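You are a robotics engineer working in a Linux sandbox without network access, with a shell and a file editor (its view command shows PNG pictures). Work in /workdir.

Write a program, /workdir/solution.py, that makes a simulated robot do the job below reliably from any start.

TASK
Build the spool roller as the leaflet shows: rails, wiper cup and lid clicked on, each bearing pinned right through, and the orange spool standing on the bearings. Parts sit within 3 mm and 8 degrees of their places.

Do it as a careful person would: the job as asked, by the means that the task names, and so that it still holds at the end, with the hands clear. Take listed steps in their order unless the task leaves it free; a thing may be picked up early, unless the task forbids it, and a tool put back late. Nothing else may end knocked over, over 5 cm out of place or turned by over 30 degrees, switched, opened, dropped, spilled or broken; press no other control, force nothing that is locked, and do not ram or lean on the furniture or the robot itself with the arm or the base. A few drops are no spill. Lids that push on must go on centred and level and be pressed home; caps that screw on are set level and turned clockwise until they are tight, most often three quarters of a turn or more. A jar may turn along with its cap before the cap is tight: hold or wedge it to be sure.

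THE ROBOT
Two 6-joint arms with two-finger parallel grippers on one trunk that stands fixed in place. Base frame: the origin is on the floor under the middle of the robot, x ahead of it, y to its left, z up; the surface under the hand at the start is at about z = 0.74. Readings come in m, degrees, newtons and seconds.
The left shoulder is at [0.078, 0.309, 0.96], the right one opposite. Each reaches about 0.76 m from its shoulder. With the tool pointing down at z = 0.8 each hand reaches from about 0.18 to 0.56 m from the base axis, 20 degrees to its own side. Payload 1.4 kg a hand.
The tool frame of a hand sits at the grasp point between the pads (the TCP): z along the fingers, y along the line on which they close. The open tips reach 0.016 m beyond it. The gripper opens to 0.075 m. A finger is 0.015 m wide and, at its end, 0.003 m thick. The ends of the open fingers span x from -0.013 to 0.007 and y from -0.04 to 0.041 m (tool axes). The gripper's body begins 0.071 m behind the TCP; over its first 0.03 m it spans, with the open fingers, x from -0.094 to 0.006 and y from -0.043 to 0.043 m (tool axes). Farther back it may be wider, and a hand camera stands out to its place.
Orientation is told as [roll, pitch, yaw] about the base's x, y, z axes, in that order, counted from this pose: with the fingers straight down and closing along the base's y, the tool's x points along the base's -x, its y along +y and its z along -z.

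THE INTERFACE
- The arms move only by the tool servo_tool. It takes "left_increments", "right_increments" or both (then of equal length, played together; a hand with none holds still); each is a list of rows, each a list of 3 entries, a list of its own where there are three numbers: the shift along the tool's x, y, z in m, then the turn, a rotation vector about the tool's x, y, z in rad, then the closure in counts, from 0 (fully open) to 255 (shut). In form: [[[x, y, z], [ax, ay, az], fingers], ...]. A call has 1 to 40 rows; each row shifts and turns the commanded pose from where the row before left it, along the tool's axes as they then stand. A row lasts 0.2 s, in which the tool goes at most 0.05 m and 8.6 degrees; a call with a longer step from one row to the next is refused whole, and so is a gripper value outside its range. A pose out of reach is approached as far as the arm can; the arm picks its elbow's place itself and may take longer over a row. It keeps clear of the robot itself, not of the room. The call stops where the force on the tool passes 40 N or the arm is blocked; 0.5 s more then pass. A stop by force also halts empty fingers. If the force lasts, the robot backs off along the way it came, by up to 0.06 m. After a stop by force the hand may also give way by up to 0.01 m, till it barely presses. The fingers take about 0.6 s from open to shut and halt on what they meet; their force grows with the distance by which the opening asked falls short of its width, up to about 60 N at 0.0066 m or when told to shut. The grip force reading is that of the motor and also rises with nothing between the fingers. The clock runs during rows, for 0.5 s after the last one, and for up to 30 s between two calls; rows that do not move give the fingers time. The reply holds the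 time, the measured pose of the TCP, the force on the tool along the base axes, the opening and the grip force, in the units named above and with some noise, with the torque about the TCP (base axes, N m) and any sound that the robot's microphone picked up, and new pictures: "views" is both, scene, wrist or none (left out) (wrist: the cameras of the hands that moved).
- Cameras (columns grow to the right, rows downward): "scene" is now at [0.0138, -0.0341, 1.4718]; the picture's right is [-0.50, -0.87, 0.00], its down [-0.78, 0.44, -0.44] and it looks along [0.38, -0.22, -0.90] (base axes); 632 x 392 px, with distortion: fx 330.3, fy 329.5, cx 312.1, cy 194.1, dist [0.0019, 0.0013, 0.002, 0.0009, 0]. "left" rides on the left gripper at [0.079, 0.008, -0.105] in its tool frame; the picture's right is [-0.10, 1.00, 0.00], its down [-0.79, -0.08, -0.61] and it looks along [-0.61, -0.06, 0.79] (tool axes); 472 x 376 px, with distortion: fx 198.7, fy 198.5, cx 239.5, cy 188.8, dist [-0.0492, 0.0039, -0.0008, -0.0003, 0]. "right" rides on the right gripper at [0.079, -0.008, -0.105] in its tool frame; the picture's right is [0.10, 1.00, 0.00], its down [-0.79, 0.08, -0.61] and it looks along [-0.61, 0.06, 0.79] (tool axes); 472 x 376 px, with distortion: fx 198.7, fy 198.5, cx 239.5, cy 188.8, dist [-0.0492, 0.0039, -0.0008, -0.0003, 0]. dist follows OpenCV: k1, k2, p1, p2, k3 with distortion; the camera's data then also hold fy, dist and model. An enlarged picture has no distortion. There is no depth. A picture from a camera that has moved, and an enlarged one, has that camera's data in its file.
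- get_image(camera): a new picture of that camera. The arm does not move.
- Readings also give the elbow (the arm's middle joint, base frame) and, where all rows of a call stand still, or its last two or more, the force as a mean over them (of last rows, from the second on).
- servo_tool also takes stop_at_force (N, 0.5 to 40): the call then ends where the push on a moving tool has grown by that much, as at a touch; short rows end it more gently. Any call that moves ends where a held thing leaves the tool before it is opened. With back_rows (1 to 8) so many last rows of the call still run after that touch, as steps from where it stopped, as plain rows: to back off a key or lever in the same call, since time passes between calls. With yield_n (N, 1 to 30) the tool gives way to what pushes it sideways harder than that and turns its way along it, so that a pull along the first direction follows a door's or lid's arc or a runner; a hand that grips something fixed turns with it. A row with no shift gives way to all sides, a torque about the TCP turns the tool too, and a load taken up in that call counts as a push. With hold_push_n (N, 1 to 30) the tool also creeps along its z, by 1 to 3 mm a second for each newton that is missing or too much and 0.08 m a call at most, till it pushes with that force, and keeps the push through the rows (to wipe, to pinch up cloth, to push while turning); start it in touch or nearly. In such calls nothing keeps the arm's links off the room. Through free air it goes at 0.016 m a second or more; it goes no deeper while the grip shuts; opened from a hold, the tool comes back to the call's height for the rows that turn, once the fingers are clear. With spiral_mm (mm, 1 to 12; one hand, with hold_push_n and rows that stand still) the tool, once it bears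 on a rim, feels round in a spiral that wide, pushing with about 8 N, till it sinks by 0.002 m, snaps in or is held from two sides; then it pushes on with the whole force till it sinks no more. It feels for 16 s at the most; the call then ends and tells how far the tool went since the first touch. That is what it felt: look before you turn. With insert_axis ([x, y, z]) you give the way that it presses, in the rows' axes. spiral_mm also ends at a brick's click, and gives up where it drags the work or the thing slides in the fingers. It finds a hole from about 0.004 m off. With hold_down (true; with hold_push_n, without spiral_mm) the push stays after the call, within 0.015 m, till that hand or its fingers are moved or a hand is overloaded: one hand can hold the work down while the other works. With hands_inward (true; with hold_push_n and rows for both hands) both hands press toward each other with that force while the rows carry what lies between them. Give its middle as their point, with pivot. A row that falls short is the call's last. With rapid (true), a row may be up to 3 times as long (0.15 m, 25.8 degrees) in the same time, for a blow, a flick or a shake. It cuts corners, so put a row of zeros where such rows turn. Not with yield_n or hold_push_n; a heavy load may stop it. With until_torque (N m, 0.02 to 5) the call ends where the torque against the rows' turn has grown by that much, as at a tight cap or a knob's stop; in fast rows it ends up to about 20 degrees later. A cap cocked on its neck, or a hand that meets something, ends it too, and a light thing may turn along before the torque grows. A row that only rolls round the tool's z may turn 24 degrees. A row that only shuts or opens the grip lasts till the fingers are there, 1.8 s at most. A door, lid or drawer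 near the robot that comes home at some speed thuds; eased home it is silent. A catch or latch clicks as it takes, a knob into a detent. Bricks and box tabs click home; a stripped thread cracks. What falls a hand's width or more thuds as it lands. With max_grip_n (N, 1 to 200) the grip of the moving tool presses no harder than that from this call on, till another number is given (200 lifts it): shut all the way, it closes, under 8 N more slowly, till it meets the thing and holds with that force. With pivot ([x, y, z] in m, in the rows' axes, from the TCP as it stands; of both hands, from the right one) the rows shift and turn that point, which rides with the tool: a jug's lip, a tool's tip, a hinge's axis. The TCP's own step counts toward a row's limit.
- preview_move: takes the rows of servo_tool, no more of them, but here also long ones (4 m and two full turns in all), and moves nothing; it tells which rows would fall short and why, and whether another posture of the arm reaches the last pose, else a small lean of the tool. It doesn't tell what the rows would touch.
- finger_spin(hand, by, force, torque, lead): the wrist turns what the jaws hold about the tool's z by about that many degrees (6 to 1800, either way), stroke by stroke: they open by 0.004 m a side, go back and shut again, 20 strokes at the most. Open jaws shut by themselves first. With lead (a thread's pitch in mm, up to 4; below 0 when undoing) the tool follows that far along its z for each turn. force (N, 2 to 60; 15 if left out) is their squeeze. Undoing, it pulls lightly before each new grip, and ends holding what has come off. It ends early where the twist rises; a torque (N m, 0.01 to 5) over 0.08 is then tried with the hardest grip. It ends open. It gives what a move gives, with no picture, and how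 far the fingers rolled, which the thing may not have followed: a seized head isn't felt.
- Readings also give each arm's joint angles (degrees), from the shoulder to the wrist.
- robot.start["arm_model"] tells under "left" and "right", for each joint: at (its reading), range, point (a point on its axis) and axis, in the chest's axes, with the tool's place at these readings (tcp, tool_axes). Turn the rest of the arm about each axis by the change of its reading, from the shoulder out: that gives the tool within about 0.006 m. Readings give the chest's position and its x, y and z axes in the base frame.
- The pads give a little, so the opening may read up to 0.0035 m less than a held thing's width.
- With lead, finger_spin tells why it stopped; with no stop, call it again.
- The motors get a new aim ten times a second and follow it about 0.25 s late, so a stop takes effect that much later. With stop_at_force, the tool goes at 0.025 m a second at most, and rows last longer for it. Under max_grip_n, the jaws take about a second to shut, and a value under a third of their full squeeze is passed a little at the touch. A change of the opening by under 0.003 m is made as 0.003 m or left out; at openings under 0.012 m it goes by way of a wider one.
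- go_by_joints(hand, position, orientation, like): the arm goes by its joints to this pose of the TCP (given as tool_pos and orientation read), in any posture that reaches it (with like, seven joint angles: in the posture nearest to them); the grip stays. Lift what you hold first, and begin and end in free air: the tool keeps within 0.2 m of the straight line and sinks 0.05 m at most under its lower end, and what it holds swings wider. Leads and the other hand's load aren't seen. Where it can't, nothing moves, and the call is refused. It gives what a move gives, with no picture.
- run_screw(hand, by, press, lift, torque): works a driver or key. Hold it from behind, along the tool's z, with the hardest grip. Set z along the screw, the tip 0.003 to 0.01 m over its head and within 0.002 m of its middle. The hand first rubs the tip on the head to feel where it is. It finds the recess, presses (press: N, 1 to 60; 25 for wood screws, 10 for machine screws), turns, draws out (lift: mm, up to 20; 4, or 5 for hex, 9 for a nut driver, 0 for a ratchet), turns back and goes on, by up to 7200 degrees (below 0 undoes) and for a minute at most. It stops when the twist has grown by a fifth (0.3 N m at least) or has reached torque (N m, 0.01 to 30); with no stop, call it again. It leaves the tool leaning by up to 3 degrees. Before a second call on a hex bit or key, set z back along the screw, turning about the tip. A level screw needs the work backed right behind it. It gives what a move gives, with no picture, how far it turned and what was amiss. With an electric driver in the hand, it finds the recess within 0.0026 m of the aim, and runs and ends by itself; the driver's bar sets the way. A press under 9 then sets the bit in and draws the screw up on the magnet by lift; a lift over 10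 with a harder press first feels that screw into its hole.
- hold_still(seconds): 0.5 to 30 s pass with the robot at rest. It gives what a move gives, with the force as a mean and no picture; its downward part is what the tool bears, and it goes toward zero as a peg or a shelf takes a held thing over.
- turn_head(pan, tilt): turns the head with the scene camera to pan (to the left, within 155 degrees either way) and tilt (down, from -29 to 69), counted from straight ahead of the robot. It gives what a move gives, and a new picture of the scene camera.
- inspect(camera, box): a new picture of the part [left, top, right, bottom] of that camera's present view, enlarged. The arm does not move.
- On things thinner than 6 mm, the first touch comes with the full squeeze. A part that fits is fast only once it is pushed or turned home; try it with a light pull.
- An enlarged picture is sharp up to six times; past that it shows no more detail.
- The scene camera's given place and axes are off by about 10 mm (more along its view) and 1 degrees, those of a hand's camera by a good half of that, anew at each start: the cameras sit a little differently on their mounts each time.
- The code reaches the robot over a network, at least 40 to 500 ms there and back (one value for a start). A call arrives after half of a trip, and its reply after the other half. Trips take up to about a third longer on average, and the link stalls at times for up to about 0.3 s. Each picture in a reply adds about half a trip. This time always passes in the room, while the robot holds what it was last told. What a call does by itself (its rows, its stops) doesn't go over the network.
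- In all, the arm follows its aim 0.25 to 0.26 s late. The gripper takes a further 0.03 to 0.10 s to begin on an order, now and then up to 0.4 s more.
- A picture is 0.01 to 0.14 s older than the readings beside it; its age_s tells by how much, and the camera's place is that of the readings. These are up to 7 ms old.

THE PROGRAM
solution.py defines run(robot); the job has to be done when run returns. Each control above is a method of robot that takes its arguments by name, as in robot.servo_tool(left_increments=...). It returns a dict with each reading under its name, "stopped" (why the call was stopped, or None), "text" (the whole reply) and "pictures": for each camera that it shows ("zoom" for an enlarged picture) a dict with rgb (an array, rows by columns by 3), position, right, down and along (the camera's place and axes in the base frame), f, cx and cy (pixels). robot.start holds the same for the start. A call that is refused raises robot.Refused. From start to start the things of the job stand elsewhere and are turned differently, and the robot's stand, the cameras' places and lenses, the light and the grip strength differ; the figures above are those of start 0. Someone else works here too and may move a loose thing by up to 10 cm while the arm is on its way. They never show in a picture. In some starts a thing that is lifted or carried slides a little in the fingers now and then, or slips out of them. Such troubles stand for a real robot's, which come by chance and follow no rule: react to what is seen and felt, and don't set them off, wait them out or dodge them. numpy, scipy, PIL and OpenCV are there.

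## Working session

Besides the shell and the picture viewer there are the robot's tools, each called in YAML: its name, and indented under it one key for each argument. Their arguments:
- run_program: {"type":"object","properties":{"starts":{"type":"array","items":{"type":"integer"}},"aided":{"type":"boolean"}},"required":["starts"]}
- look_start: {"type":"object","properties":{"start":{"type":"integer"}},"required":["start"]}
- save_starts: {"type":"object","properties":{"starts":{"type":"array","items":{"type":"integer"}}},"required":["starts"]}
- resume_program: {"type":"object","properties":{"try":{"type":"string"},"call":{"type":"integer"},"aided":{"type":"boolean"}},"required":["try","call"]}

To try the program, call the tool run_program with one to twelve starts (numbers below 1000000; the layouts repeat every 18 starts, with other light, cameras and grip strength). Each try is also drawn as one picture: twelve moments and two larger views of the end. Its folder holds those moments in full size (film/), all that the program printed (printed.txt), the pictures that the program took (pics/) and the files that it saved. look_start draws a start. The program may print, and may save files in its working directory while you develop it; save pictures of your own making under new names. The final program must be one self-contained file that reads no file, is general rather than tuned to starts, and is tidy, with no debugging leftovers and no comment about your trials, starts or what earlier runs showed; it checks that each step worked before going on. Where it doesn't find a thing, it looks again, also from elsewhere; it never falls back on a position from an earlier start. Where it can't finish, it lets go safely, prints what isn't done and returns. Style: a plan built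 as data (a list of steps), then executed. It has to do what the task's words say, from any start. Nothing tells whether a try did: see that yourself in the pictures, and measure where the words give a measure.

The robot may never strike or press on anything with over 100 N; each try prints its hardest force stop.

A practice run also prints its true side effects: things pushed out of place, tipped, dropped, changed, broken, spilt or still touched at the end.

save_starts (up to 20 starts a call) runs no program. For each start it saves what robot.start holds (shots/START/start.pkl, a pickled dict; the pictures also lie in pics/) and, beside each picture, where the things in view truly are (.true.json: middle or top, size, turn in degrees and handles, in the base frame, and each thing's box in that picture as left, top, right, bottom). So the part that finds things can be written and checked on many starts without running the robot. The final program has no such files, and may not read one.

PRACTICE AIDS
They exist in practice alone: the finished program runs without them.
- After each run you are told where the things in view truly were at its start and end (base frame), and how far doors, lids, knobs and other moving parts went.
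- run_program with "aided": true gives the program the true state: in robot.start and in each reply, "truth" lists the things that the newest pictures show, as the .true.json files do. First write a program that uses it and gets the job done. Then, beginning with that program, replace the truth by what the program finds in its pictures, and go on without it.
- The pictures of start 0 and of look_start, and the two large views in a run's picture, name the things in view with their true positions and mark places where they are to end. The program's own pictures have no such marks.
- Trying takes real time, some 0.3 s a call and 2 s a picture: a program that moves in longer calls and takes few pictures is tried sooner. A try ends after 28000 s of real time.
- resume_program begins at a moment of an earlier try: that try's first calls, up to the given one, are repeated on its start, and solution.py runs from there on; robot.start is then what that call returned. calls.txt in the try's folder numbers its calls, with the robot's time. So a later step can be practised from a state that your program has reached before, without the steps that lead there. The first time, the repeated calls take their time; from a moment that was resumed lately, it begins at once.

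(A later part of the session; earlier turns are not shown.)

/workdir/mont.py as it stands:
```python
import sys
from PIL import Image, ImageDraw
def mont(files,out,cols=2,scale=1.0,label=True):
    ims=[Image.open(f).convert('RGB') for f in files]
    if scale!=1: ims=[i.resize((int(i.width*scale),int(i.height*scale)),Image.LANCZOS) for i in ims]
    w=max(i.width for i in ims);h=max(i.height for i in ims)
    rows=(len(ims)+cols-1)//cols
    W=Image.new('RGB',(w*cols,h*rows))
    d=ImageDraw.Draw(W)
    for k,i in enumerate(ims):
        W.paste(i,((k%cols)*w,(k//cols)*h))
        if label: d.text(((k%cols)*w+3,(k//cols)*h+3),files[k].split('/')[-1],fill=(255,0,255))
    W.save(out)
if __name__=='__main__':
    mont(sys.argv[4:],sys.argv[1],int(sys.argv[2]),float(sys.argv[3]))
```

View /workdir/runs/043_start391/film.png

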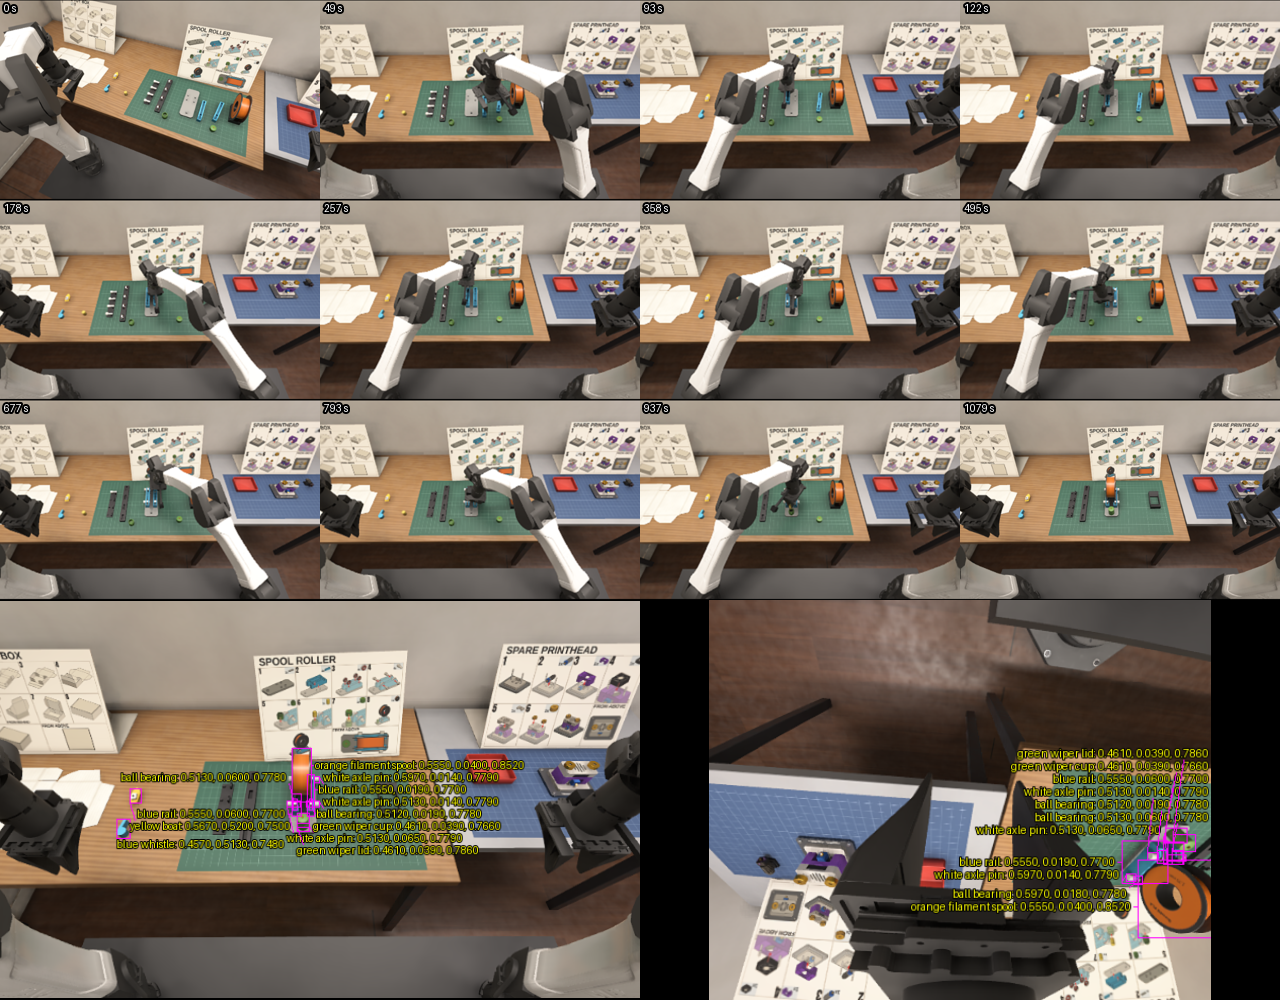

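```bash
cd /workdir && fs=""; for s in 391 388 394; do fs="$fs $(ls runs/043_start$s/pics/*zoom.png | sort -V | tail -2 | tr '\n' ' ')"; done; python3 mont.py /tmp/ends.png 2 1.5 $fs; echo $fs
```

```text
runs/043_start391/pics/650_zoom.png runs/043_start391/pics/658_zoom.png runs/043_start388/pics/669_zoom.png runs/043_start388/pics/678_zoom.png runs/043_start394/pics/698_zoom.png runs/043_start394/pics/710_zoom.png
```

View /tmp/ends.png

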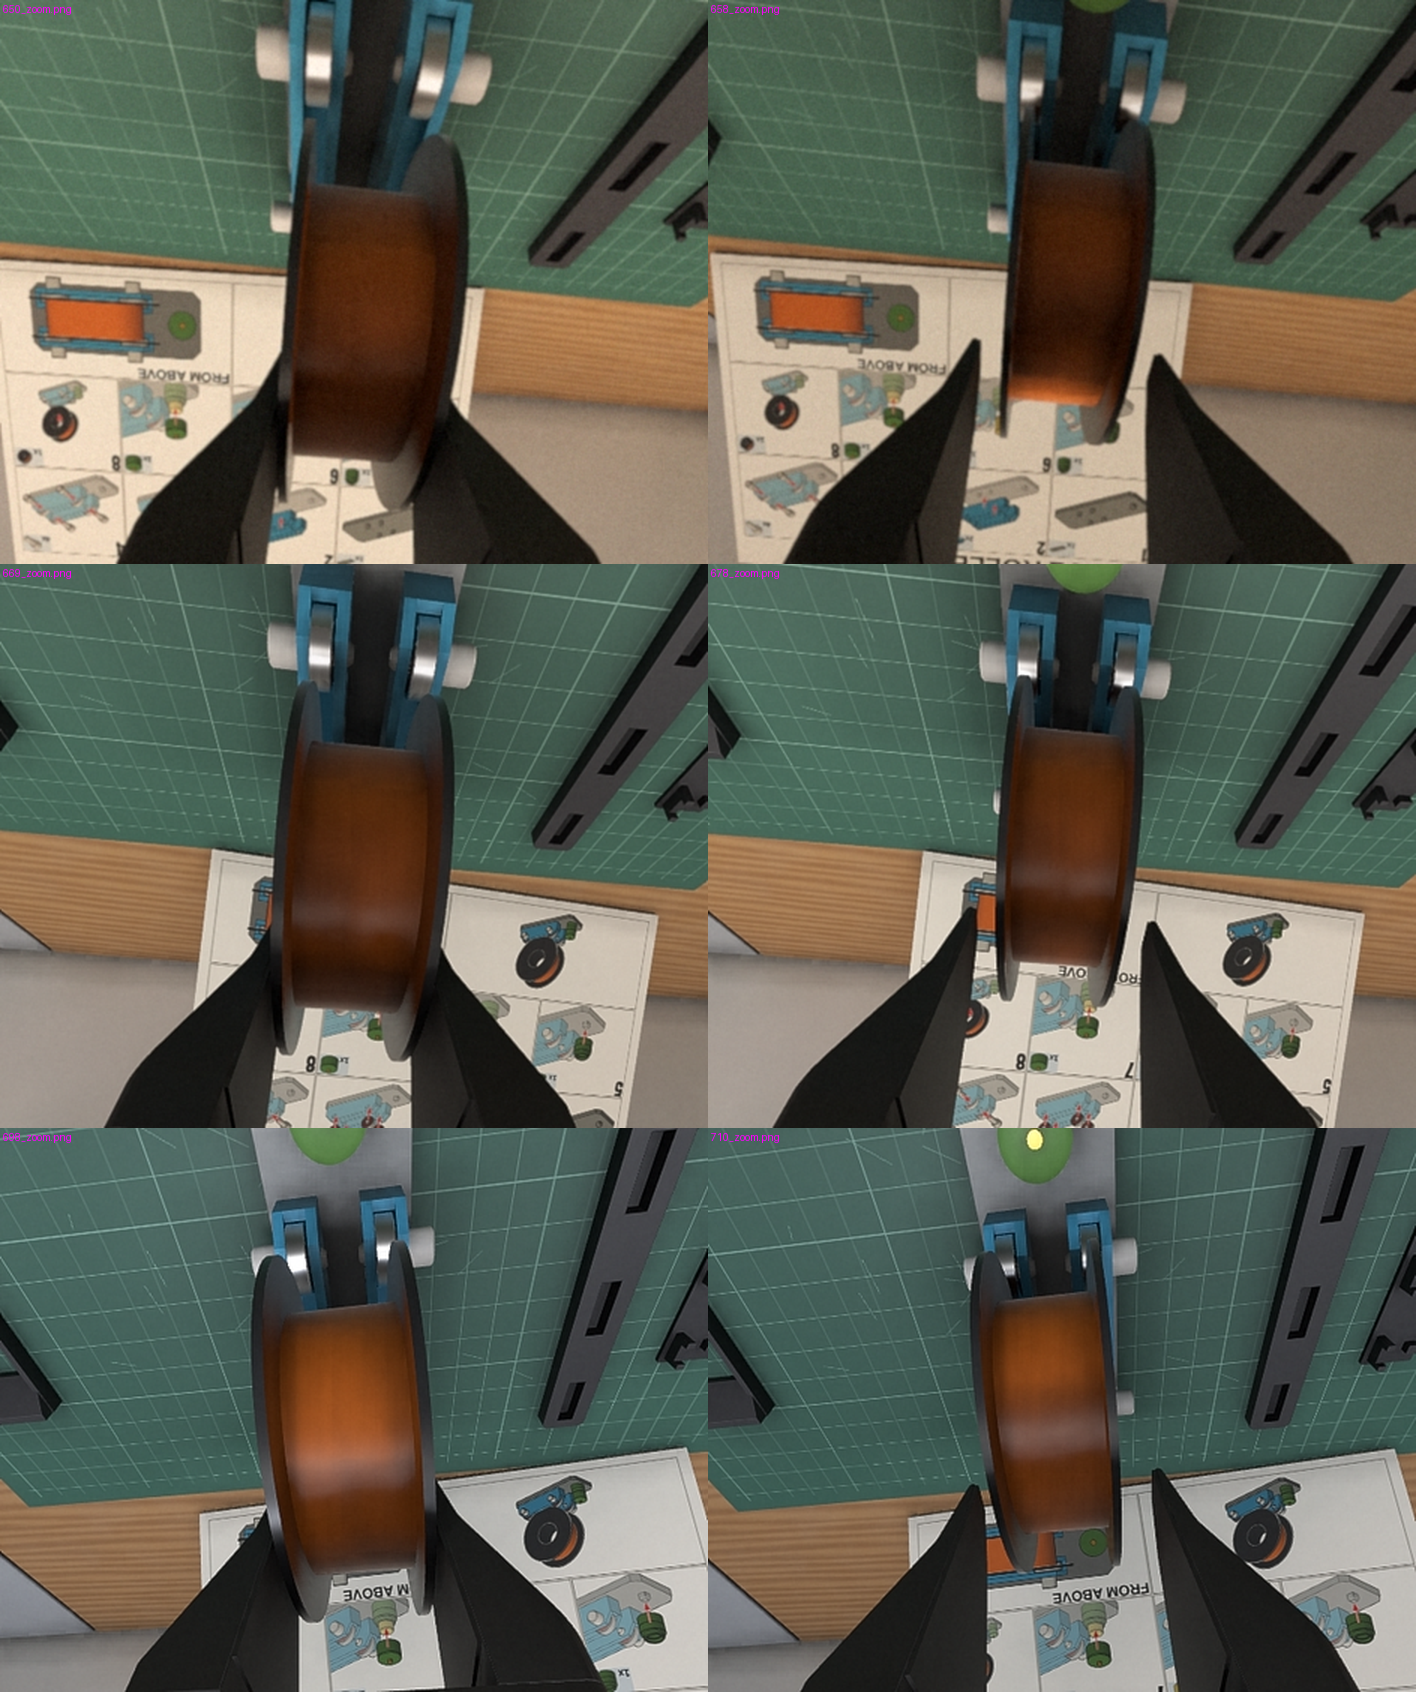

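```bash
cd /workdir && head -c 900 runs/043_start388/calls.txt; echo; echo ----; grep -ilE "pop|thud" runs/043_*/calls.txt; grep -iE "pop|thud|blocked|stopped|left the" runs/043_*/calls.txt | cut -c1-200 | head -30; cat runs/043_*/printed.txt | sort | uniq -c; ls runs/043_start388/pics/*zoom.png | sort -V | tail -12; ls runs/043_start393/pics/*zoom.png | sort -V | tail -12
```

```text
1 0.8 s go_by_joints
2 4.4 s servo_tool
3 5.5 s servo_tool
4 6.4 s go_by_joints
5 13.5 s servo_tool
6 14.6 s servo_tool
7 15.8 s turn_head
8 16.1 s inspect
9 16.5 s inspect
10 16.8 s inspect
11 17.0 s inspect
12 17.3 s inspect
13 17.6 s inspect
14 30.6 s servo_tool
15 30.7 s inspect
16 31.1 s inspect
17 33.9 s servo_tool
18 34.0 s inspect
19 38.1 s servo_tool
20 38.3 s inspect
21 46.8 s servo_tool
22 53.6 s servo_tool
23 53.8 s inspect
24 54.2 s inspect
25 56.9 s servo_tool
26 57.1 s inspect
27 61.1 s servo_tool
28 61.3 s inspect
29 68.5 s servo_tool
30 70.4 s servo_tool
31 79.9 s servo_tool
32 81.2 s servo_tool
33 81.4 s inspect
34 83.0 s servo_tool
35 83.9 s servo_tool
36 84.8 s servo_tool
37 85.8 s servo_tool
38 86.7 s servo_tool
39 87.6 s servo_tool
40 88.8 s servo_tool
41 89.7 s servo_tool
42 91.1 s servo_tool
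43 92.4 s servo_tool
44 92.5 s inspect
45 97.9 s servo_tool
46 98.1 s ins
----
     12 The spool roller is built.
      2 wiper cup: the cup is not where it was
      1 wiper lid: the lid is not where it was
runs/043_start388/pics/612_zoom.png
runs/043_start388/pics/624_zoom.png
runs/043_start388/pics/627_zoom.png
runs/043_start388/pics/633_zoom.png
runs/043_start388/pics/635_zoom.png
runs/043_start388/pics/637_zoom.png
runs/043_start388/pics/654_zoom.png
runs/043_start388/pics/657_zoom.png
runs/043_start388/pics/663_zoom.png
runs/043_start388/pics/665_zoom.png
runs/043_start388/pics/669_zoom.png
runs/043_start388/pics/678_zoom.png
runs/043_start393/pics/576_zoom.png
runs/043_start393/pics/586_zoom.png
runs/043_start393/pics/589_zoom.png
runs/043_start393/pics/601_zoom.png
runs/043_start393/pics/603_zoom.png
runs/043_start393/pics/607_zoom.png
runs/043_start393/pics/636_zoom.png
runs/043_start393/pics/640_zoom.png
runs/043_start393/pics/648_zoom.png
runs/043_start393/pics/650_zoom.png
runs/043_start393/pics/652_zoom.png
runs/043_start393/pics/664_zoom.png
```

```bash
cd /workdir && a=runs/043_start388/pics; b=runs/043_start393/pics; python3 mont.py /tmp/plug.png 3 1 $a/624_zoom.png $a/637_zoom.png $a/654_zoom.png $b/586_zoom.png $b/607_zoom.png $b/636_zoom.png
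```

```text
(no output)
```

View /tmp/plug.png

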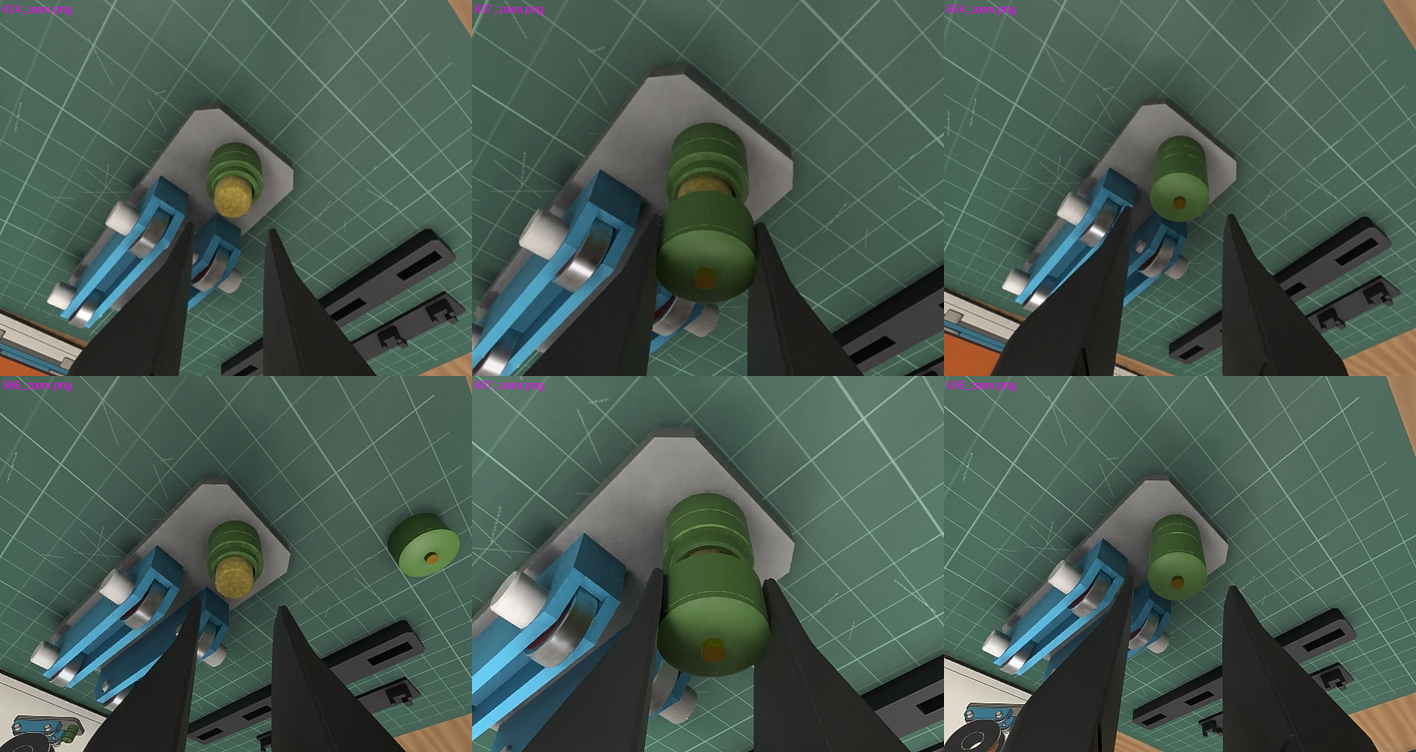

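run_program:
  starts: [397,398,399,400,401,402,403,404,405,406,407,408]

```text
start 397: the program ran to its end; ended at 969 s after 578 calls; force stops 0; side effects: none; picture: runs/044_start397/film.png
truly, at the start (base frame, m): ball bearing middle [0.385, 0.09, 0.758], turned 0.0 degrees; white axle pin middle [0.403, 0.16, 0.759], turned 0.0 degrees; ball bearing middle [0.449, 0.09, 0.758], turned 0.0 degrees; white axle pin middle [0.451, 0.16, 0.759], turned 180.0 degrees; ball bearing middle [0.513, 0.09, 0.758], turned 0.0 degrees; white axle pin middle [0.499, 0.16, 0.759], turned 180.0 degrees; ball bearing middle [0.577, 0.09, 0.758], turned 0.0 degrees; white axle pin middle [0.547, 0.16, 0.759], turned 0.0 degrees; yellow felt plug middle [0.31, -0.06, 0.753], turned 156.0 degrees; orange filament spool middle [0.495, -0.3, 0.816], turned -85.0 degrees; blue rail middle [0.437, -0.138, 0.758], turned -89.0 degrees; blue rail middle [0.523, -0.222, 0.758], turned -119.0 degrees; green wiper cup middle [0.306, 0.064, 0.754], turned -14.0 degrees; green wiper lid middle [0.292, -0.133, 0.752], turned -29.0 degrees; roller base middle [0.482, -0.06, 0.75], turned -90.0 degrees; blue whistle middle [0.407, 0.413, 0.748], turned -10.0 degrees
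truly, at the end (base frame, m): ball bearing middle [0.547, -0.04, 0.778], turned 0.0 degrees; white axle pin middle [0.547, -0.034, 0.779], turned 180.0 degrees; ball bearing middle [0.462, -0.039, 0.778], turned 0.0 degrees; white axle pin middle [0.463, -0.035, 0.779], turned 180.0 degrees; ball bearing middle [0.547, -0.08, 0.778], turned 0.0 degrees; white axle pin middle [0.547, -0.086, 0.779], turned 180.0 degrees; ball bearing middle [0.462, -0.08, 0.778], turned 178.0 degrees; white axle pin middle [0.463, -0.085, 0.779], turned 180.0 degrees; yellow felt plug middle [0.411, -0.06, 0.777], turned 142.0 degrees; orange filament spool middle [0.505, -0.06, 0.852], turned 0.0 degrees; blue rail middle [0.505, -0.04, 0.77], turned -90.0 degrees; blue rail middle [0.505, -0.081, 0.77], turned -90.0 degrees; green wiper cup middle [0.411, -0.06, 0.766], turned 0.0 degrees; green wiper lid middle [0.411, -0.06, 0.786], turned -40.0 degrees; blue whistle middle [0.407, 0.413, 0.748], turned -10.0 degrees; white toy box right lid wing middle [0.388, 0.607, 0.741], turned to 0.0 degrees (shut 90.0, open 0.0)
truly, parts that move: white toy box right lid wing turns from 90 (shut) to 0 (open) degrees: 0 at the start, 0 to 0 on the way, 0 at the end
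The spool roller is built.

start 398: the program ran to its end; ended at 1171 s after 798 calls; force stops 0; side effects: none; picture: runs/044_start398/film.png
truly, at the start (base frame, m): ball bearing middle [0.435, 0.09, 0.758], turned 0.0 degrees; white axle pin middle [0.453, 0.16, 0.759], turned 0.0 degrees; ball bearing middle [0.499, 0.09, 0.758], turned 0.0 degrees; white axle pin middle [0.501, 0.16, 0.759], turned 180.0 degrees; ball bearing middle [0.563, 0.09, 0.758], turned 0.0 degrees; white axle pin middle [0.549, 0.16, 0.759], turned 180.0 degrees; ball bearing middle [0.627, 0.09, 0.758], turned 0.0 degrees; white axle pin middle [0.597, 0.16, 0.759], turned 0.0 degrees; yellow felt plug middle [0.621, 0.031, 0.753], turned 33.0 degrees; orange filament spool middle [0.545, -0.3, 0.816], turned -85.0 degrees; blue rail middle [0.454, -0.135, 0.758], turned -99.0 degrees; blue rail middle [0.578, -0.233, 0.758], turned -98.0 degrees; green wiper cup middle [0.38, -0.031, 0.754], turned -29.0 degrees; green wiper lid middle [0.348, -0.174, 0.752], turned 180.0 degrees; blue whistle middle [0.457, 0.413, 0.748], turned -10.0 degrees; roller base middle [0.532, -0.06, 0.75], turned -90.0 degrees
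truly, at the end (base frame, m): ball bearing middle [0.598, -0.041, 0.778], turned -2.0 degrees; white axle pin middle [0.598, -0.036, 0.779], turned 179.0 degrees; ball bearing middle [0.513, -0.039, 0.778], turned -1.0 degrees; white axle pin middle [0.513, -0.034, 0.779], turned 179.0 degrees; ball bearing middle [0.597, -0.082, 0.778], turned -1.0 degrees; white axle pin middle [0.597, -0.087, 0.779], turned 179.0 degrees; ball bearing middle [0.512, -0.081, 0.778], turned 173.0 degrees; white axle pin middle [0.512, -0.085, 0.779], turned 179.0 degrees; yellow felt plug middle [0.461, -0.06, 0.777], turned 15.0 degrees; orange filament spool middle [0.555, -0.061, 0.852], turned -1.0 degrees; blue rail middle [0.555, -0.04, 0.77], turned -91.0 degrees; blue rail middle [0.555, -0.081, 0.77], turned -91.0 degrees; green wiper cup middle [0.461, -0.06, 0.766], turned -2.0 degrees; green wiper lid middle [0.461, -0.06, 0.786], turned -176.0 degrees; blue whistle middle [0.457, 0.413, 0.748], turned -10.0 degrees; white toy box right lid wing middle [0.438, 0.607, 0.741], turned to 0.0 degrees (shut 90.0, open 0.0)
truly, parts that move: white toy box right lid wing turns from 90 (shut) to 0 (open) degrees: 0 at the start, 0 to 0 on the way, 0 at the end
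The spool roller is built.

start 399: the program ran to its end; ended at 941 s after 607 calls; force stops 0; side effects: none; picture: runs/044_start399/film.png
truly, at the start (base frame, m): ball bearing middle [0.435, 0.09, 0.758], turned 0.0 degrees; white axle pin middle [0.453, 0.16, 0.759], turned 0.0 degrees; ball bearing middle [0.499, 0.09, 0.758], turned 0.0 degrees; white axle pin middle [0.501, 0.16, 0.759], turned 180.0 degrees; ball bearing middle [0.563, 0.09, 0.758], turned 0.0 degrees; white axle pin middle [0.549, 0.16, 0.759], turned 180.0 degrees; ball bearing middle [0.627, 0.09, 0.758], turned 0.0 degrees; white axle pin middle [0.597, 0.16, 0.759], turned 0.0 degrees; yellow felt plug middle [0.369, -0.111, 0.753], turned 140.0 degrees; orange filament spool middle [0.545, -0.3, 0.816], turned -85.0 degrees; blue rail middle [0.488, -0.133, 0.758], turned -96.0 degrees; blue rail middle [0.465, -0.209, 0.758], turned -110.0 degrees; green wiper cup middle [0.339, 0.054, 0.754], turned 82.0 degrees; green wiper lid middle [0.427, 0.007, 0.752], turned 1.0 degrees; roller base middle [0.532, -0.06, 0.75], turned -90.0 degrees; blue whistle middle [0.457, 0.413, 0.748], turned -10.0 degrees
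truly, at the end (base frame, m): ball bearing middle [0.597, -0.04, 0.778], turned 0.0 degrees; white axle pin middle [0.597, -0.035, 0.779], turned -180.0 degrees; ball bearing middle [0.512, -0.04, 0.778], turned -1.0 degrees; white axle pin middle [0.513, -0.034, 0.779], turned 180.0 degrees; ball bearing middle [0.597, -0.08, 0.778], turned 0.0 degrees; white axle pin middle [0.597, -0.085, 0.779], turned -180.0 degrees; ball bearing middle [0.512, -0.08, 0.778], turned -1.0 degrees; white axle pin middle [0.512, -0.085, 0.779], turned 180.0 degrees; yellow felt plug middle [0.461, -0.061, 0.777], turned 139.0 degrees; orange filament spool middle [0.555, -0.061, 0.852], turned 0.0 degrees; blue rail middle [0.555, -0.039, 0.77], turned -90.0 degrees; blue rail middle [0.555, -0.08, 0.77], turned -90.0 degrees; green wiper cup middle [0.461, -0.06, 0.766], turned 90.0 degrees; green wiper lid middle [0.461, -0.06, 0.786], turned -3.0 degrees; blue whistle middle [0.457, 0.413, 0.748], turned -10.0 degrees; white toy box right lid wing middle [0.438, 0.607, 0.741], turned to 0.0 degrees (shut 90.0, open 0.0)
truly, parts that move: white toy box right lid wing turns from 90 (shut) to 0 (open) degrees: 0 at the start, 0 to 0 on the way, 0 at the end
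The spool roller is built.

start 400: the program ran to its end; ended at 993 s after 665 calls; force stops 0; side effects: none; picture: runs/044_start400/film.png
truly, at the start (base frame, m): ball bearing middle [0.435, 0.19, 0.758], turned 0.0 degrees; white axle pin middle [0.453, 0.261, 0.759], turned 0.0 degrees; ball bearing middle [0.499, 0.19, 0.758], turned 0.0 degrees; white axle pin middle [0.501, 0.261, 0.759], turned 180.0 degrees; ball bearing middle [0.563, 0.19, 0.758], turned 0.0 degrees; white axle pin middle [0.549, 0.261, 0.759], turned 180.0 degrees; ball bearing middle [0.627, 0.19, 0.758], turned 0.0 degrees; white axle pin middle [0.597, 0.261, 0.759], turned 0.0 degrees; yellow felt plug middle [0.377, 0.147, 0.753], turned -62.0 degrees; orange filament spool middle [0.545, -0.2, 0.816], turned -85.0 degrees; blue rail middle [0.55, -0.041, 0.758], turned -73.0 degrees; blue rail middle [0.497, -0.131, 0.758], turned -76.0 degrees; green wiper cup middle [0.392, 0.244, 0.754], turned -120.0 degrees; green wiper lid middle [0.384, -0.008, 0.752], turned -90.0 degrees; blue whistle middle [0.457, 0.513, 0.748], turned -10.0 degrees; roller base middle [0.532, 0.04, 0.75], turned -90.0 degrees
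truly, at the end (base frame, m): ball bearing middle [0.597, 0.06, 0.778], turned 0.0 degrees; white axle pin middle [0.597, 0.065, 0.779], turned -180.0 degrees; ball bearing middle [0.512, 0.059, 0.778], turned 0.0 degrees; white axle pin middle [0.512, 0.065, 0.779], turned -180.0 degrees; ball bearing middle [0.597, 0.02, 0.778], turned 0.0 degrees; white axle pin middle [0.597, 0.015, 0.779], turned -179.0 degrees; ball bearing middle [0.512, 0.018, 0.778], turned 174.0 degrees; white axle pin middle [0.512, 0.014, 0.779], turned -179.0 degrees; yellow felt plug middle [0.46, 0.04, 0.777], turned -68.0 degrees; orange filament spool middle [0.554, 0.039, 0.852], turned 0.0 degrees; blue rail middle [0.554, 0.06, 0.77], turned -90.0 degrees; blue rail middle [0.555, 0.019, 0.77], turned -89.0 degrees; green wiper cup middle [0.46, 0.04, 0.766], turned 179.0 degrees; green wiper lid middle [0.46, 0.04, 0.786], turned -80.0 degrees; blue whistle middle [0.457, 0.513, 0.748], turned -10.0 degrees; yellow boat middle [0.566, 0.52, 0.75], turned 8.0 degrees
The spool roller is built.

start 401: the program ran to its end; ended at 1097 s after 673 calls; force stops 0; side effects: none; picture: runs/044_start401/film.png
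truly, at the start (base frame, m): ball bearing middle [0.285, 0.14, 0.758], turned 0.0 degrees; white axle pin middle [0.303, 0.211, 0.759], turned 0.0 degrees; ball bearing middle [0.349, 0.14, 0.758], turned 0.0 degrees; white axle pin middle [0.351, 0.211, 0.759], turned 180.0 degrees; ball bearing middle [0.413, 0.14, 0.758], turned 0.0 degrees; white axle pin middle [0.399, 0.211, 0.759], turned 180.0 degrees; ball bearing middle [0.477, 0.14, 0.758], turned 0.0 degrees; white axle pin middle [0.447, 0.211, 0.759], turned 0.0 degrees; yellow felt plug middle [0.442, 0.271, 0.753], turned -69.0 degrees; orange filament spool middle [0.395, -0.25, 0.816], turned -85.0 degrees; blue rail middle [0.375, -0.108, 0.758], turned -97.0 degrees; blue rail middle [0.287, -0.174, 0.758], turned -107.0 degrees; green wiper cup middle [0.232, 0.207, 0.754], turned 17.0 degrees; green wiper lid middle [0.195, -0.059, 0.752], turned -1.0 degrees; roller base middle [0.382, -0.01, 0.75], turned -90.0 degrees; blue whistle middle [0.307, 0.463, 0.748], turned -10.0 degrees
truly, at the end (base frame, m): ball bearing middle [0.448, -0.03, 0.778], turned 0.0 degrees; white axle pin middle [0.448, 0.015, 0.779], turned 0.0 degrees; ball bearing middle [0.363, 0.01, 0.778], turned 1.0 degrees; white axle pin middle [0.363, 0.015, 0.779], turned -180.0 degrees; ball bearing middle [0.448, 0.01, 0.778], turned 0.0 degrees; white axle pin middle [0.448, -0.035, 0.779], turned -180.0 degrees; ball bearing middle [0.363, -0.03, 0.778], turned -180.0 degrees; white axle pin middle [0.363, -0.035, 0.779], turned -180.0 degrees; yellow felt plug middle [0.311, -0.01, 0.777], turned -114.0 degrees; orange filament spool middle [0.405, -0.009, 0.852], turned -1.0 degrees; blue rail middle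 [0.405, 0.011, 0.77], turned -90.0 degrees; blue rail middle [0.406, -0.03, 0.77], turned -90.0 degrees; green wiper cup middle [0.311, -0.01, 0.766], turned 1.0 degrees; green wiper lid middle [0.311, -0.01, 0.786], turned -1.0 degrees; blue whistle middle [0.307, 0.463, 0.748], turned -10.0 degrees; yellow boat middle [0.416, 0.47, 0.75], turned 8.0 degrees
left rail: the rail is not where it was
The spool roller is built.

start 402: the program ran to its end; ended at 870 s after 613 calls; force stops 0; side effects: none; picture: runs/044_start402/film.png
truly, at the start (base frame, m): ball bearing middle [0.385, 0.04, 0.758], turned 0.0 degrees; white axle pin middle [0.403, 0.11, 0.759], turned 0.0 degrees; ball bearing middle [0.449, 0.04, 0.758], turned 0.0 degrees; white axle pin middle [0.451, 0.11, 0.759], turned 180.0 degrees; ball bearing middle [0.513, 0.04, 0.758], turned 0.0 degrees; white axle pin middle [0.499, 0.11, 0.759], turned 180.0 degrees; ball bearing middle [0.577, 0.04, 0.758], turned 0.0 degrees; white axle pin middle [0.547, 0.11, 0.759], turned 0.0 degrees; yellow felt plug middle [0.584, -0.024, 0.753], turned 133.0 degrees; orange filament spool middle [0.495, -0.35, 0.816], turned -85.0 degrees; blue rail middle [0.393, -0.194, 0.758], turned -95.0 degrees; blue rail middle [0.46, -0.272, 0.758], turned -74.0 degrees; green wiper cup middle [0.288, 0.056, 0.754], turned 55.0 degrees; green wiper lid middle [0.355, -0.077, 0.752], turned -58.0 degrees; roller base middle [0.482, -0.11, 0.75], turned -90.0 degrees; blue whistle middle [0.407, 0.363, 0.748], turned -10.0 degrees
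truly, at the end (base frame, m): ball bearing middle [0.547, -0.09, 0.778], turned 0.0 degrees; white axle pin middle [0.547, -0.085, 0.779], turned -180.0 degrees; ball bearing middle [0.462, -0.09, 0.778], turned -180.0 degrees; white axle pin middle [0.463, -0.085, 0.779], turned 180.0 degrees; ball bearing middle [0.547, -0.131, 0.778], turned -180.0 degrees; white axle pin middle [0.547, -0.136, 0.779], turned 180.0 degrees; ball bearing middle [0.462, -0.131, 0.778], turned 180.0 degrees; white axle pin middle [0.463, -0.136, 0.779], turned 180.0 degrees; yellow felt plug middle [0.411, -0.111, 0.777], turned 133.0 degrees; orange filament spool middle [0.505, -0.109, 0.852], turned -1.0 degrees; blue rail middle [0.505, -0.09, 0.77], turned -90.0 degrees; blue rail middle [0.505, -0.131, 0.77], turned -90.0 degrees; green wiper cup middle [0.411, -0.11, 0.766], turned -1.0 degrees; green wiper lid middle [0.411, -0.11, 0.786], turned -68.0 degrees; blue whistle middle [0.407, 0.363, 0.748], turned -10.0 degrees; white toy box right lid wing middle [0.388, 0.557, 0.741], turned to 0.0 degrees (shut 90.0, open 0.0)
truly, parts that move: white toy box right lid wing turns from 90 (shut) to 0 (open) degrees: 0 at the start, 0 to 0 on the way, 0 at the end
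The spool roller is built.

start 403: the program ran to its end; ended at 1051 s after 739 calls; force stops 0; side effects: none; picture: runs/044_start403/film.png
truly, at the start (base frame, m): ball bearing middle [0.435, 0.19, 0.758], turned 0.0 degrees; white axle pin middle [0.453, 0.261, 0.759], turned 0.0 degrees; ball bearing middle [0.499, 0.19, 0.758], turned 0.0 degrees; white axle pin middle [0.501, 0.261, 0.759], turned 180.0 degrees; ball bearing middle [0.563, 0.19, 0.758], turned 0.0 degrees; white axle pin middle [0.549, 0.261, 0.759], turned 180.0 degrees; ball bearing middle [0.627, 0.19, 0.758], turned 0.0 degrees; white axle pin middle [0.597, 0.261, 0.759], turned 0.0 degrees; yellow felt plug middle [0.39, 0.031, 0.753], turned -112.0 degrees; orange filament spool middle [0.545, -0.2, 0.816], turned -85.0 degrees; blue rail middle [0.427, -0.056, 0.758], turned -100.0 degrees; blue rail middle [0.588, -0.06, 0.758], turned -88.0 degrees; green wiper cup middle [0.456, 0.132, 0.754], turned 102.0 degrees; green wiper lid middle [0.391, 0.147, 0.752], turned -22.0 degrees; roller base middle [0.532, 0.04, 0.75], turned -90.0 degrees; blue whistle middle [0.457, 0.513, 0.748], turned -10.0 degrees
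truly, at the end (base frame, m): ball bearing middle [0.597, 0.062, 0.778], turned 0.0 degrees; white axle pin middle [0.597, 0.066, 0.779], turned -180.0 degrees; ball bearing middle [0.512, 0.061, 0.778], turned 0.0 degrees; white axle pin middle [0.512, 0.066, 0.779], turned -180.0 degrees; ball bearing middle [0.598, 0.021, 0.778], turned 6.0 degrees; white axle pin middle [0.598, 0.016, 0.779], turned -179.0 degrees; ball bearing middle [0.513, 0.02, 0.778], turned -178.0 degrees; white axle pin middle [0.513, 0.015, 0.779], turned -179.0 degrees; yellow felt plug middle [0.46, 0.04, 0.777], turned -108.0 degrees; orange filament spool middle [0.555, 0.041, 0.852], turned 1.0 degrees; blue rail middle [0.555, 0.061, 0.77], turned -90.0 degrees; blue rail middle [0.555, 0.02, 0.77], turned -89.0 degrees; green wiper cup middle [0.461, 0.04, 0.766], turned 91.0 degrees; green wiper lid middle [0.461, 0.04, 0.786], turned -32.0 degrees; blue whistle middle [0.457, 0.513, 0.748], turned -10.0 degrees; yellow boat middle [0.566, 0.52, 0.75], turned 8.0 degrees
The spool roller is built.

start 404: the program ran to its end; ended at 1186 s after 717 calls; force stops 0; side effects: none; picture: runs/044_start404/film.png
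truly, at the start (base frame, m): ball bearing middle [0.335, 0.14, 0.758], turned 0.0 degrees; white axle pin middle [0.353, 0.21, 0.759], turned 0.0 degrees; ball bearing middle [0.399, 0.14, 0.758], turned 0.0 degrees; white axle pin middle [0.401, 0.21, 0.759], turned 180.0 degrees; ball bearing middle [0.463, 0.14, 0.758], turned 0.0 degrees; white axle pin middle [0.449, 0.21, 0.759], turned 180.0 degrees; ball bearing middle [0.527, 0.14, 0.758], turned 0.0 degrees; white axle pin middle [0.497, 0.21, 0.759], turned 0.0 degrees; yellow felt plug middle [0.368, 0.337, 0.753], turned -152.0 degrees; orange filament spool middle [0.445, -0.25, 0.816], turned -85.0 degrees; blue rail middle [0.392, -0.076, 0.758], turned -86.0 degrees; blue rail middle [0.369, -0.164, 0.758], turned -121.0 degrees; green wiper cup middle [0.27, 0.038, 0.754], turned 143.0 degrees; green wiper lid middle [0.264, -0.122, 0.752], turned 132.0 degrees; roller base middle [0.432, -0.01, 0.75], turned -90.0 degrees; blue whistle middle [0.357, 0.463, 0.748], turned -10.0 degrees
truly, at the end (base frame, m): ball bearing middle [0.412, 0.009, 0.778], turned 0.0 degrees; white axle pin middle [0.497, 0.015, 0.779], turned -179.0 degrees; ball bearing middle [0.497, 0.01, 0.778], turned 1.0 degrees; white axle pin middle [0.412, 0.014, 0.779], turned -179.0 degrees; ball bearing middle [0.498, -0.03, 0.778], turned 2.0 degrees; white axle pin middle [0.498, -0.035, 0.779], turned -179.0 degrees; ball bearing middle [0.413, -0.032, 0.778], turned -177.0 degrees; white axle pin middle [0.413, -0.037, 0.779], turned -179.0 degrees; yellow felt plug middle [0.361, -0.011, 0.777], turned 157.0 degrees; orange filament spool middle [0.455, -0.011, 0.852], turned 2.0 degrees; blue rail middle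 [0.455, -0.031, 0.77], turned -89.0 degrees; blue rail middle [0.455, 0.01, 0.77], turned -89.0 degrees; green wiper cup middle [0.361, -0.011, 0.766], turned 180.0 degrees; green wiper lid middle [0.361, -0.011, 0.786], turned 103.0 degrees; blue whistle middle [0.357, 0.463, 0.748], turned -10.0 degrees; yellow boat middle [0.467, 0.47, 0.75], turned 8.0 degrees
left rail: the rail is not where it was
The spool roller is built.

start 405: the program ran to its end; ended at 1031 s after 685 calls; force stops 0; side effects: none; picture: runs/044_start405/film.png
truly, at the start (base frame, m): ball bearing middle [0.335, 0.19, 0.758], turned 0.0 degrees; white axle pin middle [0.353, 0.26, 0.759], turned 0.0 degrees; ball bearing middle [0.399, 0.19, 0.758], turned 0.0 degrees; white axle pin middle [0.401, 0.26, 0.759], turned 180.0 degrees; ball bearing middle [0.463, 0.19, 0.758], turned 0.0 degrees; white axle pin middle [0.449, 0.26, 0.759], turned 180.0 degrees; ball bearing middle [0.527, 0.19, 0.758], turned 0.0 degrees; white axle pin middle [0.497, 0.26, 0.759], turned 0.0 degrees; yellow felt plug middle [0.451, 0.116, 0.753], turned 53.0 degrees; orange filament spool middle [0.445, -0.2, 0.816], turned -85.0 degrees; blue rail middle [0.424, -0.062, 0.758], turned -87.0 degrees; blue rail middle [0.424, -0.12, 0.758], turned -104.0 degrees; green wiper cup middle [0.269, 0.132, 0.754], turned 158.0 degrees; green wiper lid middle [0.256, -0.128, 0.752], turned 15.0 degrees; roller base middle [0.432, 0.04, 0.75], turned -90.0 degrees; blue whistle middle [0.357, 0.513, 0.748], turned -10.0 degrees
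truly, at the end (base frame, m): ball bearing middle [0.497, 0.06, 0.778], turned 0.0 degrees; white axle pin middle [0.497, 0.065, 0.779], turned -179.0 degrees; ball bearing middle [0.413, 0.06, 0.778], turned -177.0 degrees; white axle pin middle [0.413, 0.065, 0.779], turned -179.0 degrees; ball bearing middle [0.498, 0.02, 0.778], turned -3.0 degrees; white axle pin middle [0.498, 0.015, 0.779], turned -180.0 degrees; ball bearing middle [0.413, 0.019, 0.778], turned -177.0 degrees; white axle pin middle [0.413, 0.014, 0.779], turned -180.0 degrees; yellow felt plug middle [0.361, 0.039, 0.777], turned 35.0 degrees; orange filament spool middle [0.455, 0.041, 0.852], turned 1.0 degrees; blue rail middle [0.455, 0.06, 0.77], turned -90.0 degrees; blue rail middle [0.455, 0.019, 0.77], turned -90.0 degrees; green wiper cup middle [0.361, 0.039, 0.766], turned -179.0 degrees; green wiper lid middle [0.361, 0.039, 0.786], turned -5.0 degrees; blue whistle middle [0.357, 0.513, 0.748], turned -10.0 degrees; yellow boat middle [0.467, 0.52, 0.75], turned 8.0 degrees
The spool roller is built.

start 406: the program ran to its end; ended at 985 s after 662 calls; force stops 0; side effects: none; picture: runs/044_start406/film.png
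truly, at the start (base frame, m): ball bearing middle [0.435, 0.09, 0.758], turned 0.0 degrees; white axle pin middle [0.453, 0.16, 0.759], turned 0.0 degrees; ball bearing middle [0.499, 0.09, 0.758], turned 0.0 degrees; white axle pin middle [0.501, 0.16, 0.759], turned 180.0 degrees; ball bearing middle [0.563, 0.09, 0.758], turned 0.0 degrees; white axle pin middle [0.549, 0.16, 0.759], turned 180.0 degrees; ball bearing middle [0.627, 0.09, 0.758], turned 0.0 degrees; white axle pin middle [0.597, 0.16, 0.759], turned 0.0 degrees; yellow felt plug middle [0.396, -0.22, 0.753], turned 106.0 degrees; orange filament spool middle [0.545, -0.3, 0.816], turned -85.0 degrees; blue rail middle [0.46, -0.149, 0.75], turned 72.0 degrees; blue rail middle [0.533, -0.236, 0.758], turned -95.0 degrees; green wiper cup middle [0.436, 0.035, 0.754], turned -105.0 degrees; green wiper lid middle [0.333, -0.091, 0.752], turned 36.0 degrees; roller base middle [0.532, -0.06, 0.75], turned -90.0 degrees; blue whistle middle [0.457, 0.413, 0.748], turned -10.0 degrees
truly, at the end (base frame, m): ball bearing middle [0.597, -0.04, 0.778], turned 0.0 degrees; white axle pin middle [0.597, -0.035, 0.779], turned 180.0 degrees; ball bearing middle [0.512, -0.04, 0.778], turned 0.0 degrees; white axle pin middle [0.512, -0.034, 0.779], turned 180.0 degrees; ball bearing middle [0.597, -0.08, 0.778], turned -1.0 degrees; white axle pin middle [0.597, -0.085, 0.779], turned 180.0 degrees; ball bearing middle [0.512, -0.08, 0.778], turned 177.0 degrees; white axle pin middle [0.512, -0.085, 0.779], turned -180.0 degrees; yellow felt plug middle [0.46, -0.059, 0.777], turned 124.0 degrees; orange filament spool middle [0.555, -0.06, 0.852], turned 0.0 degrees; blue rail middle [0.555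, -0.08, 0.77], turned -90.0 degrees; blue rail middle [0.555, -0.039, 0.77], turned -90.0 degrees; green wiper cup middle [0.461, -0.06, 0.766], turned -90.0 degrees; green wiper lid middle [0.461, -0.06, 0.786], turned 30.0 degrees; blue whistle middle [0.457, 0.413, 0.748], turned -10.0 degrees; white toy box right lid wing middle [0.438, 0.607, 0.741], turned to 0.0 degrees (shut 90.0, open 0.0)
truly, parts that move: white toy box right lid wing turns from 90 (shut) to 0 (open) degrees: 0 at the start, 0 to 0 on the way, 0 at the end
right rail: the rail has slid in the fingers
The spool roller is built.

start 407: the program ran to its end; ended at 967 s after 620 calls; force stops 0; side effects: none; picture: runs/044_start407/film.png
truly, at the start (base frame, m): ball bearing middle [0.285, 0.09, 0.758], turned 0.0 degrees; white axle pin middle [0.303, 0.16, 0.759], turned 0.0 degrees; ball bearing middle [0.349, 0.09, 0.758], turned 0.0 degrees; white axle pin middle [0.351, 0.16, 0.759], turned 180.0 degrees; ball bearing middle [0.413, 0.09, 0.758], turned 0.0 degrees; white axle pin middle [0.399, 0.16, 0.759], turned 180.0 degrees; ball bearing middle [0.477, 0.09, 0.758], turned 0.0 degrees; white axle pin middle [0.447, 0.16, 0.759], turned 0.0 degrees; yellow felt plug middle [0.459, 0.058, 0.753], turned 3.0 degrees; orange filament spool middle [0.395, -0.3, 0.816], turned -85.0 degrees; blue rail middle [0.414, -0.149, 0.758], turned -73.0 degrees; blue rail middle [0.269, -0.155, 0.758], turned -77.0 degrees; green wiper cup middle [0.261, 0.015, 0.754], turned -27.0 degrees; green wiper lid middle [0.195, -0.026, 0.752], turned -36.0 degrees; roller base middle [0.382, -0.06, 0.75], turned -90.0 degrees; blue whistle middle [0.307, 0.413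, 0.748], turned -10.0 degrees
truly, at the end (base frame, m): ball bearing middle [0.447, -0.041, 0.778], turned 0.0 degrees; white axle pin middle [0.447, -0.035, 0.779], turned 180.0 degrees; ball bearing middle [0.447, -0.081, 0.778], turned 0.0 degrees; white axle pin middle [0.363, -0.035, 0.779], turned 0.0 degrees; ball bearing middle [0.363, -0.04, 0.778], turned -180.0 degrees; white axle pin middle [0.447, -0.086, 0.779], turned 0.0 degrees; ball bearing middle [0.363, -0.08, 0.778], turned 179.0 degrees; white axle pin middle [0.363, -0.085, 0.779], turned 0.0 degrees; yellow felt plug middle [0.311, -0.059, 0.777], turned -19.0 degrees; orange filament spool middle [0.405, -0.061, 0.852], turned 0.0 degrees; blue rail middle [0.405, -0.04, 0.77], turned -90.0 degrees; blue rail middle [0.405, -0.081, 0.77], turned 90.0 degrees; green wiper cup middle [0.311, -0.06, 0.766], turned -2.0 degrees; green wiper lid middle [0.311, -0.06, 0.786], turned -40.0 degrees; blue whistle middle [0.307, 0.413, 0.748], turned -10.0 degrees; white toy box lid flap middle [0.39, 0.52, 0.741], turned to 0.0 degrees (shut 90.0, open 0.0)
truly, parts that move: white toy box lid flap turns from 90 (shut) to 0 (open) degrees: 0 at the start, 0 to 0 on the way, 0 at the end
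The spool roller is built.

start 408: the program ran to its end; ended at 1060 s after 620 calls; force stops 0; side effects: none; picture: runs/044_start408/film.png
truly, at the start (base frame, m): ball bearing middle [0.385, 0.14, 0.758], turned 0.0 degrees; white axle pin middle [0.403, 0.21, 0.759], turned 0.0 degrees; ball bearing middle [0.449, 0.14, 0.758], turned 0.0 degrees; white axle pin middle [0.451, 0.21, 0.759], turned 180.0 degrees; ball bearing middle [0.513, 0.14, 0.758], turned 0.0 degrees; white axle pin middle [0.499, 0.21, 0.759], turned 180.0 degrees; ball bearing middle [0.577, 0.14, 0.758], turned 0.0 degrees; white axle pin middle [0.547, 0.21, 0.759], turned 0.0 degrees; yellow felt plug middle [0.371, 0.258, 0.753], turned 57.0 degrees; orange filament spool middle [0.495, -0.25, 0.816], turned -85.0 degrees; blue rail middle [0.441, -0.091, 0.758], turned -88.0 degrees; blue rail middle [0.39, -0.144, 0.758], turned -88.0 degrees; green wiper cup middle [0.293, 0.037, 0.754], turned -118.0 degrees; green wiper lid middle [0.318, -0.073, 0.752], turned 99.0 degrees; roller base middle [0.482, -0.01, 0.75], turned -90.0 degrees; leaflet middle [0.703, -0.101, 0.873], turned -94.0 degrees
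truly, at the end (base frame, m): ball bearing middle [0.547, 0.011, 0.778], turned 0.0 degrees; white axle pin middle [0.547, 0.015, 0.779], turned 180.0 degrees; ball bearing middle [0.462, 0.011, 0.778], turned 0.0 degrees; white axle pin middle [0.463, 0.015, 0.779], turned -180.0 degrees; ball bearing middle [0.548, -0.03, 0.778], turned 0.0 degrees; white axle pin middle [0.547, -0.035, 0.779], turned -180.0 degrees; ball bearing middle [0.463, -0.03, 0.778], turned 178.0 degrees; white axle pin middle [0.463, -0.035, 0.779], turned 0.0 degrees; yellow felt plug middle [0.411, -0.01, 0.777], turned 21.0 degrees; orange filament spool middle [0.505, -0.011, 0.852], turned 0.0 degrees; blue rail middle [0.505, -0.031, 0.77], turned -90.0 degrees; blue rail middle [0.505, 0.01, 0.77], turned -90.0 degrees; green wiper cup middle [0.411, -0.01, 0.766], turned -90.0 degrees; green wiper lid middle [0.411, -0.01, 0.786], turned 99.0 degrees; blue whistle middle [0.407, 0.463, 0.748], turned -10.0 degrees; white toy box right lid wing middle [0.388, 0.657, 0.741], turned to 0.0 degrees (shut 90.0, open 0.0)
truly, parts that move: white toy box right lid wing turns from 90 (shut) to 0 (open) degrees: 0 at the start, 0 to 0 on the way, 0 at the end
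left rail: the rail has slid in the fingers
The spool roller is built.
```

```bash
cd /workdir && md5sum solution.py runs/043_start385/solution.py runs/044_start408/solution.py && cat runs/04[34]_*/printed.txt | sort | uniq -c && for s in 379 380 384; do grep -B2 -A6 "heard: pop" runs/042_start$s/log.txt | grep -E "!!|pinch|press|feed" | cut -c1-110; echo; done
```

```text
75549fbf1808787c9454ad343855bbaa  solution.py
75549fbf1808787c9454ad343855bbaa  runs/043_start385/solution.py
75549fbf1808787c9454ad343855bbaa  runs/044_start408/solution.py
     24 The spool roller is built.
      1 left rail: the rail has slid in the fingers
      2 left rail: the rail is not where it was
      1 right rail: the rail has slid in the fingers
      2 wiper cup: the cup is not where it was
      1 wiper lid: the lid is not where it was
   pinch gap 37.6 [-0.73 -0.24 -1.98]
   pinch gap 33.6 [-1.01 -1.88  0.38]
   !! 476.8 None ['heard: pop']
   pinch gap 32.2 [-1.29 -2.38  0.49]
  pinched near left pin gap 32.3 clicks -1
   !! 484.0 None ['heard: snap']

   pinch gap 37.6 [ 1.23 -3.2   0.85]
   pinch gap 34.7 [ 1.57 -4.13  0.76]
   !! 407.0 None ['heard: pop']
   pinch gap 33.0 [ 1.94 -3.64  1.15]
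  pinched far left pin gap 33.0 clicks -1
   !! 409.9 None ['heard: snap']

   pinch gap 33.9 [ 0.62 -2.92  2.18]
   pinch gap 32.0 [ 0.51 -3.05  2.48]
   !! 499.6 None ['heard: pop']
  pinched near left pin gap 32.3 clicks -1
   !! 501.0 None ['heard: snap']
```

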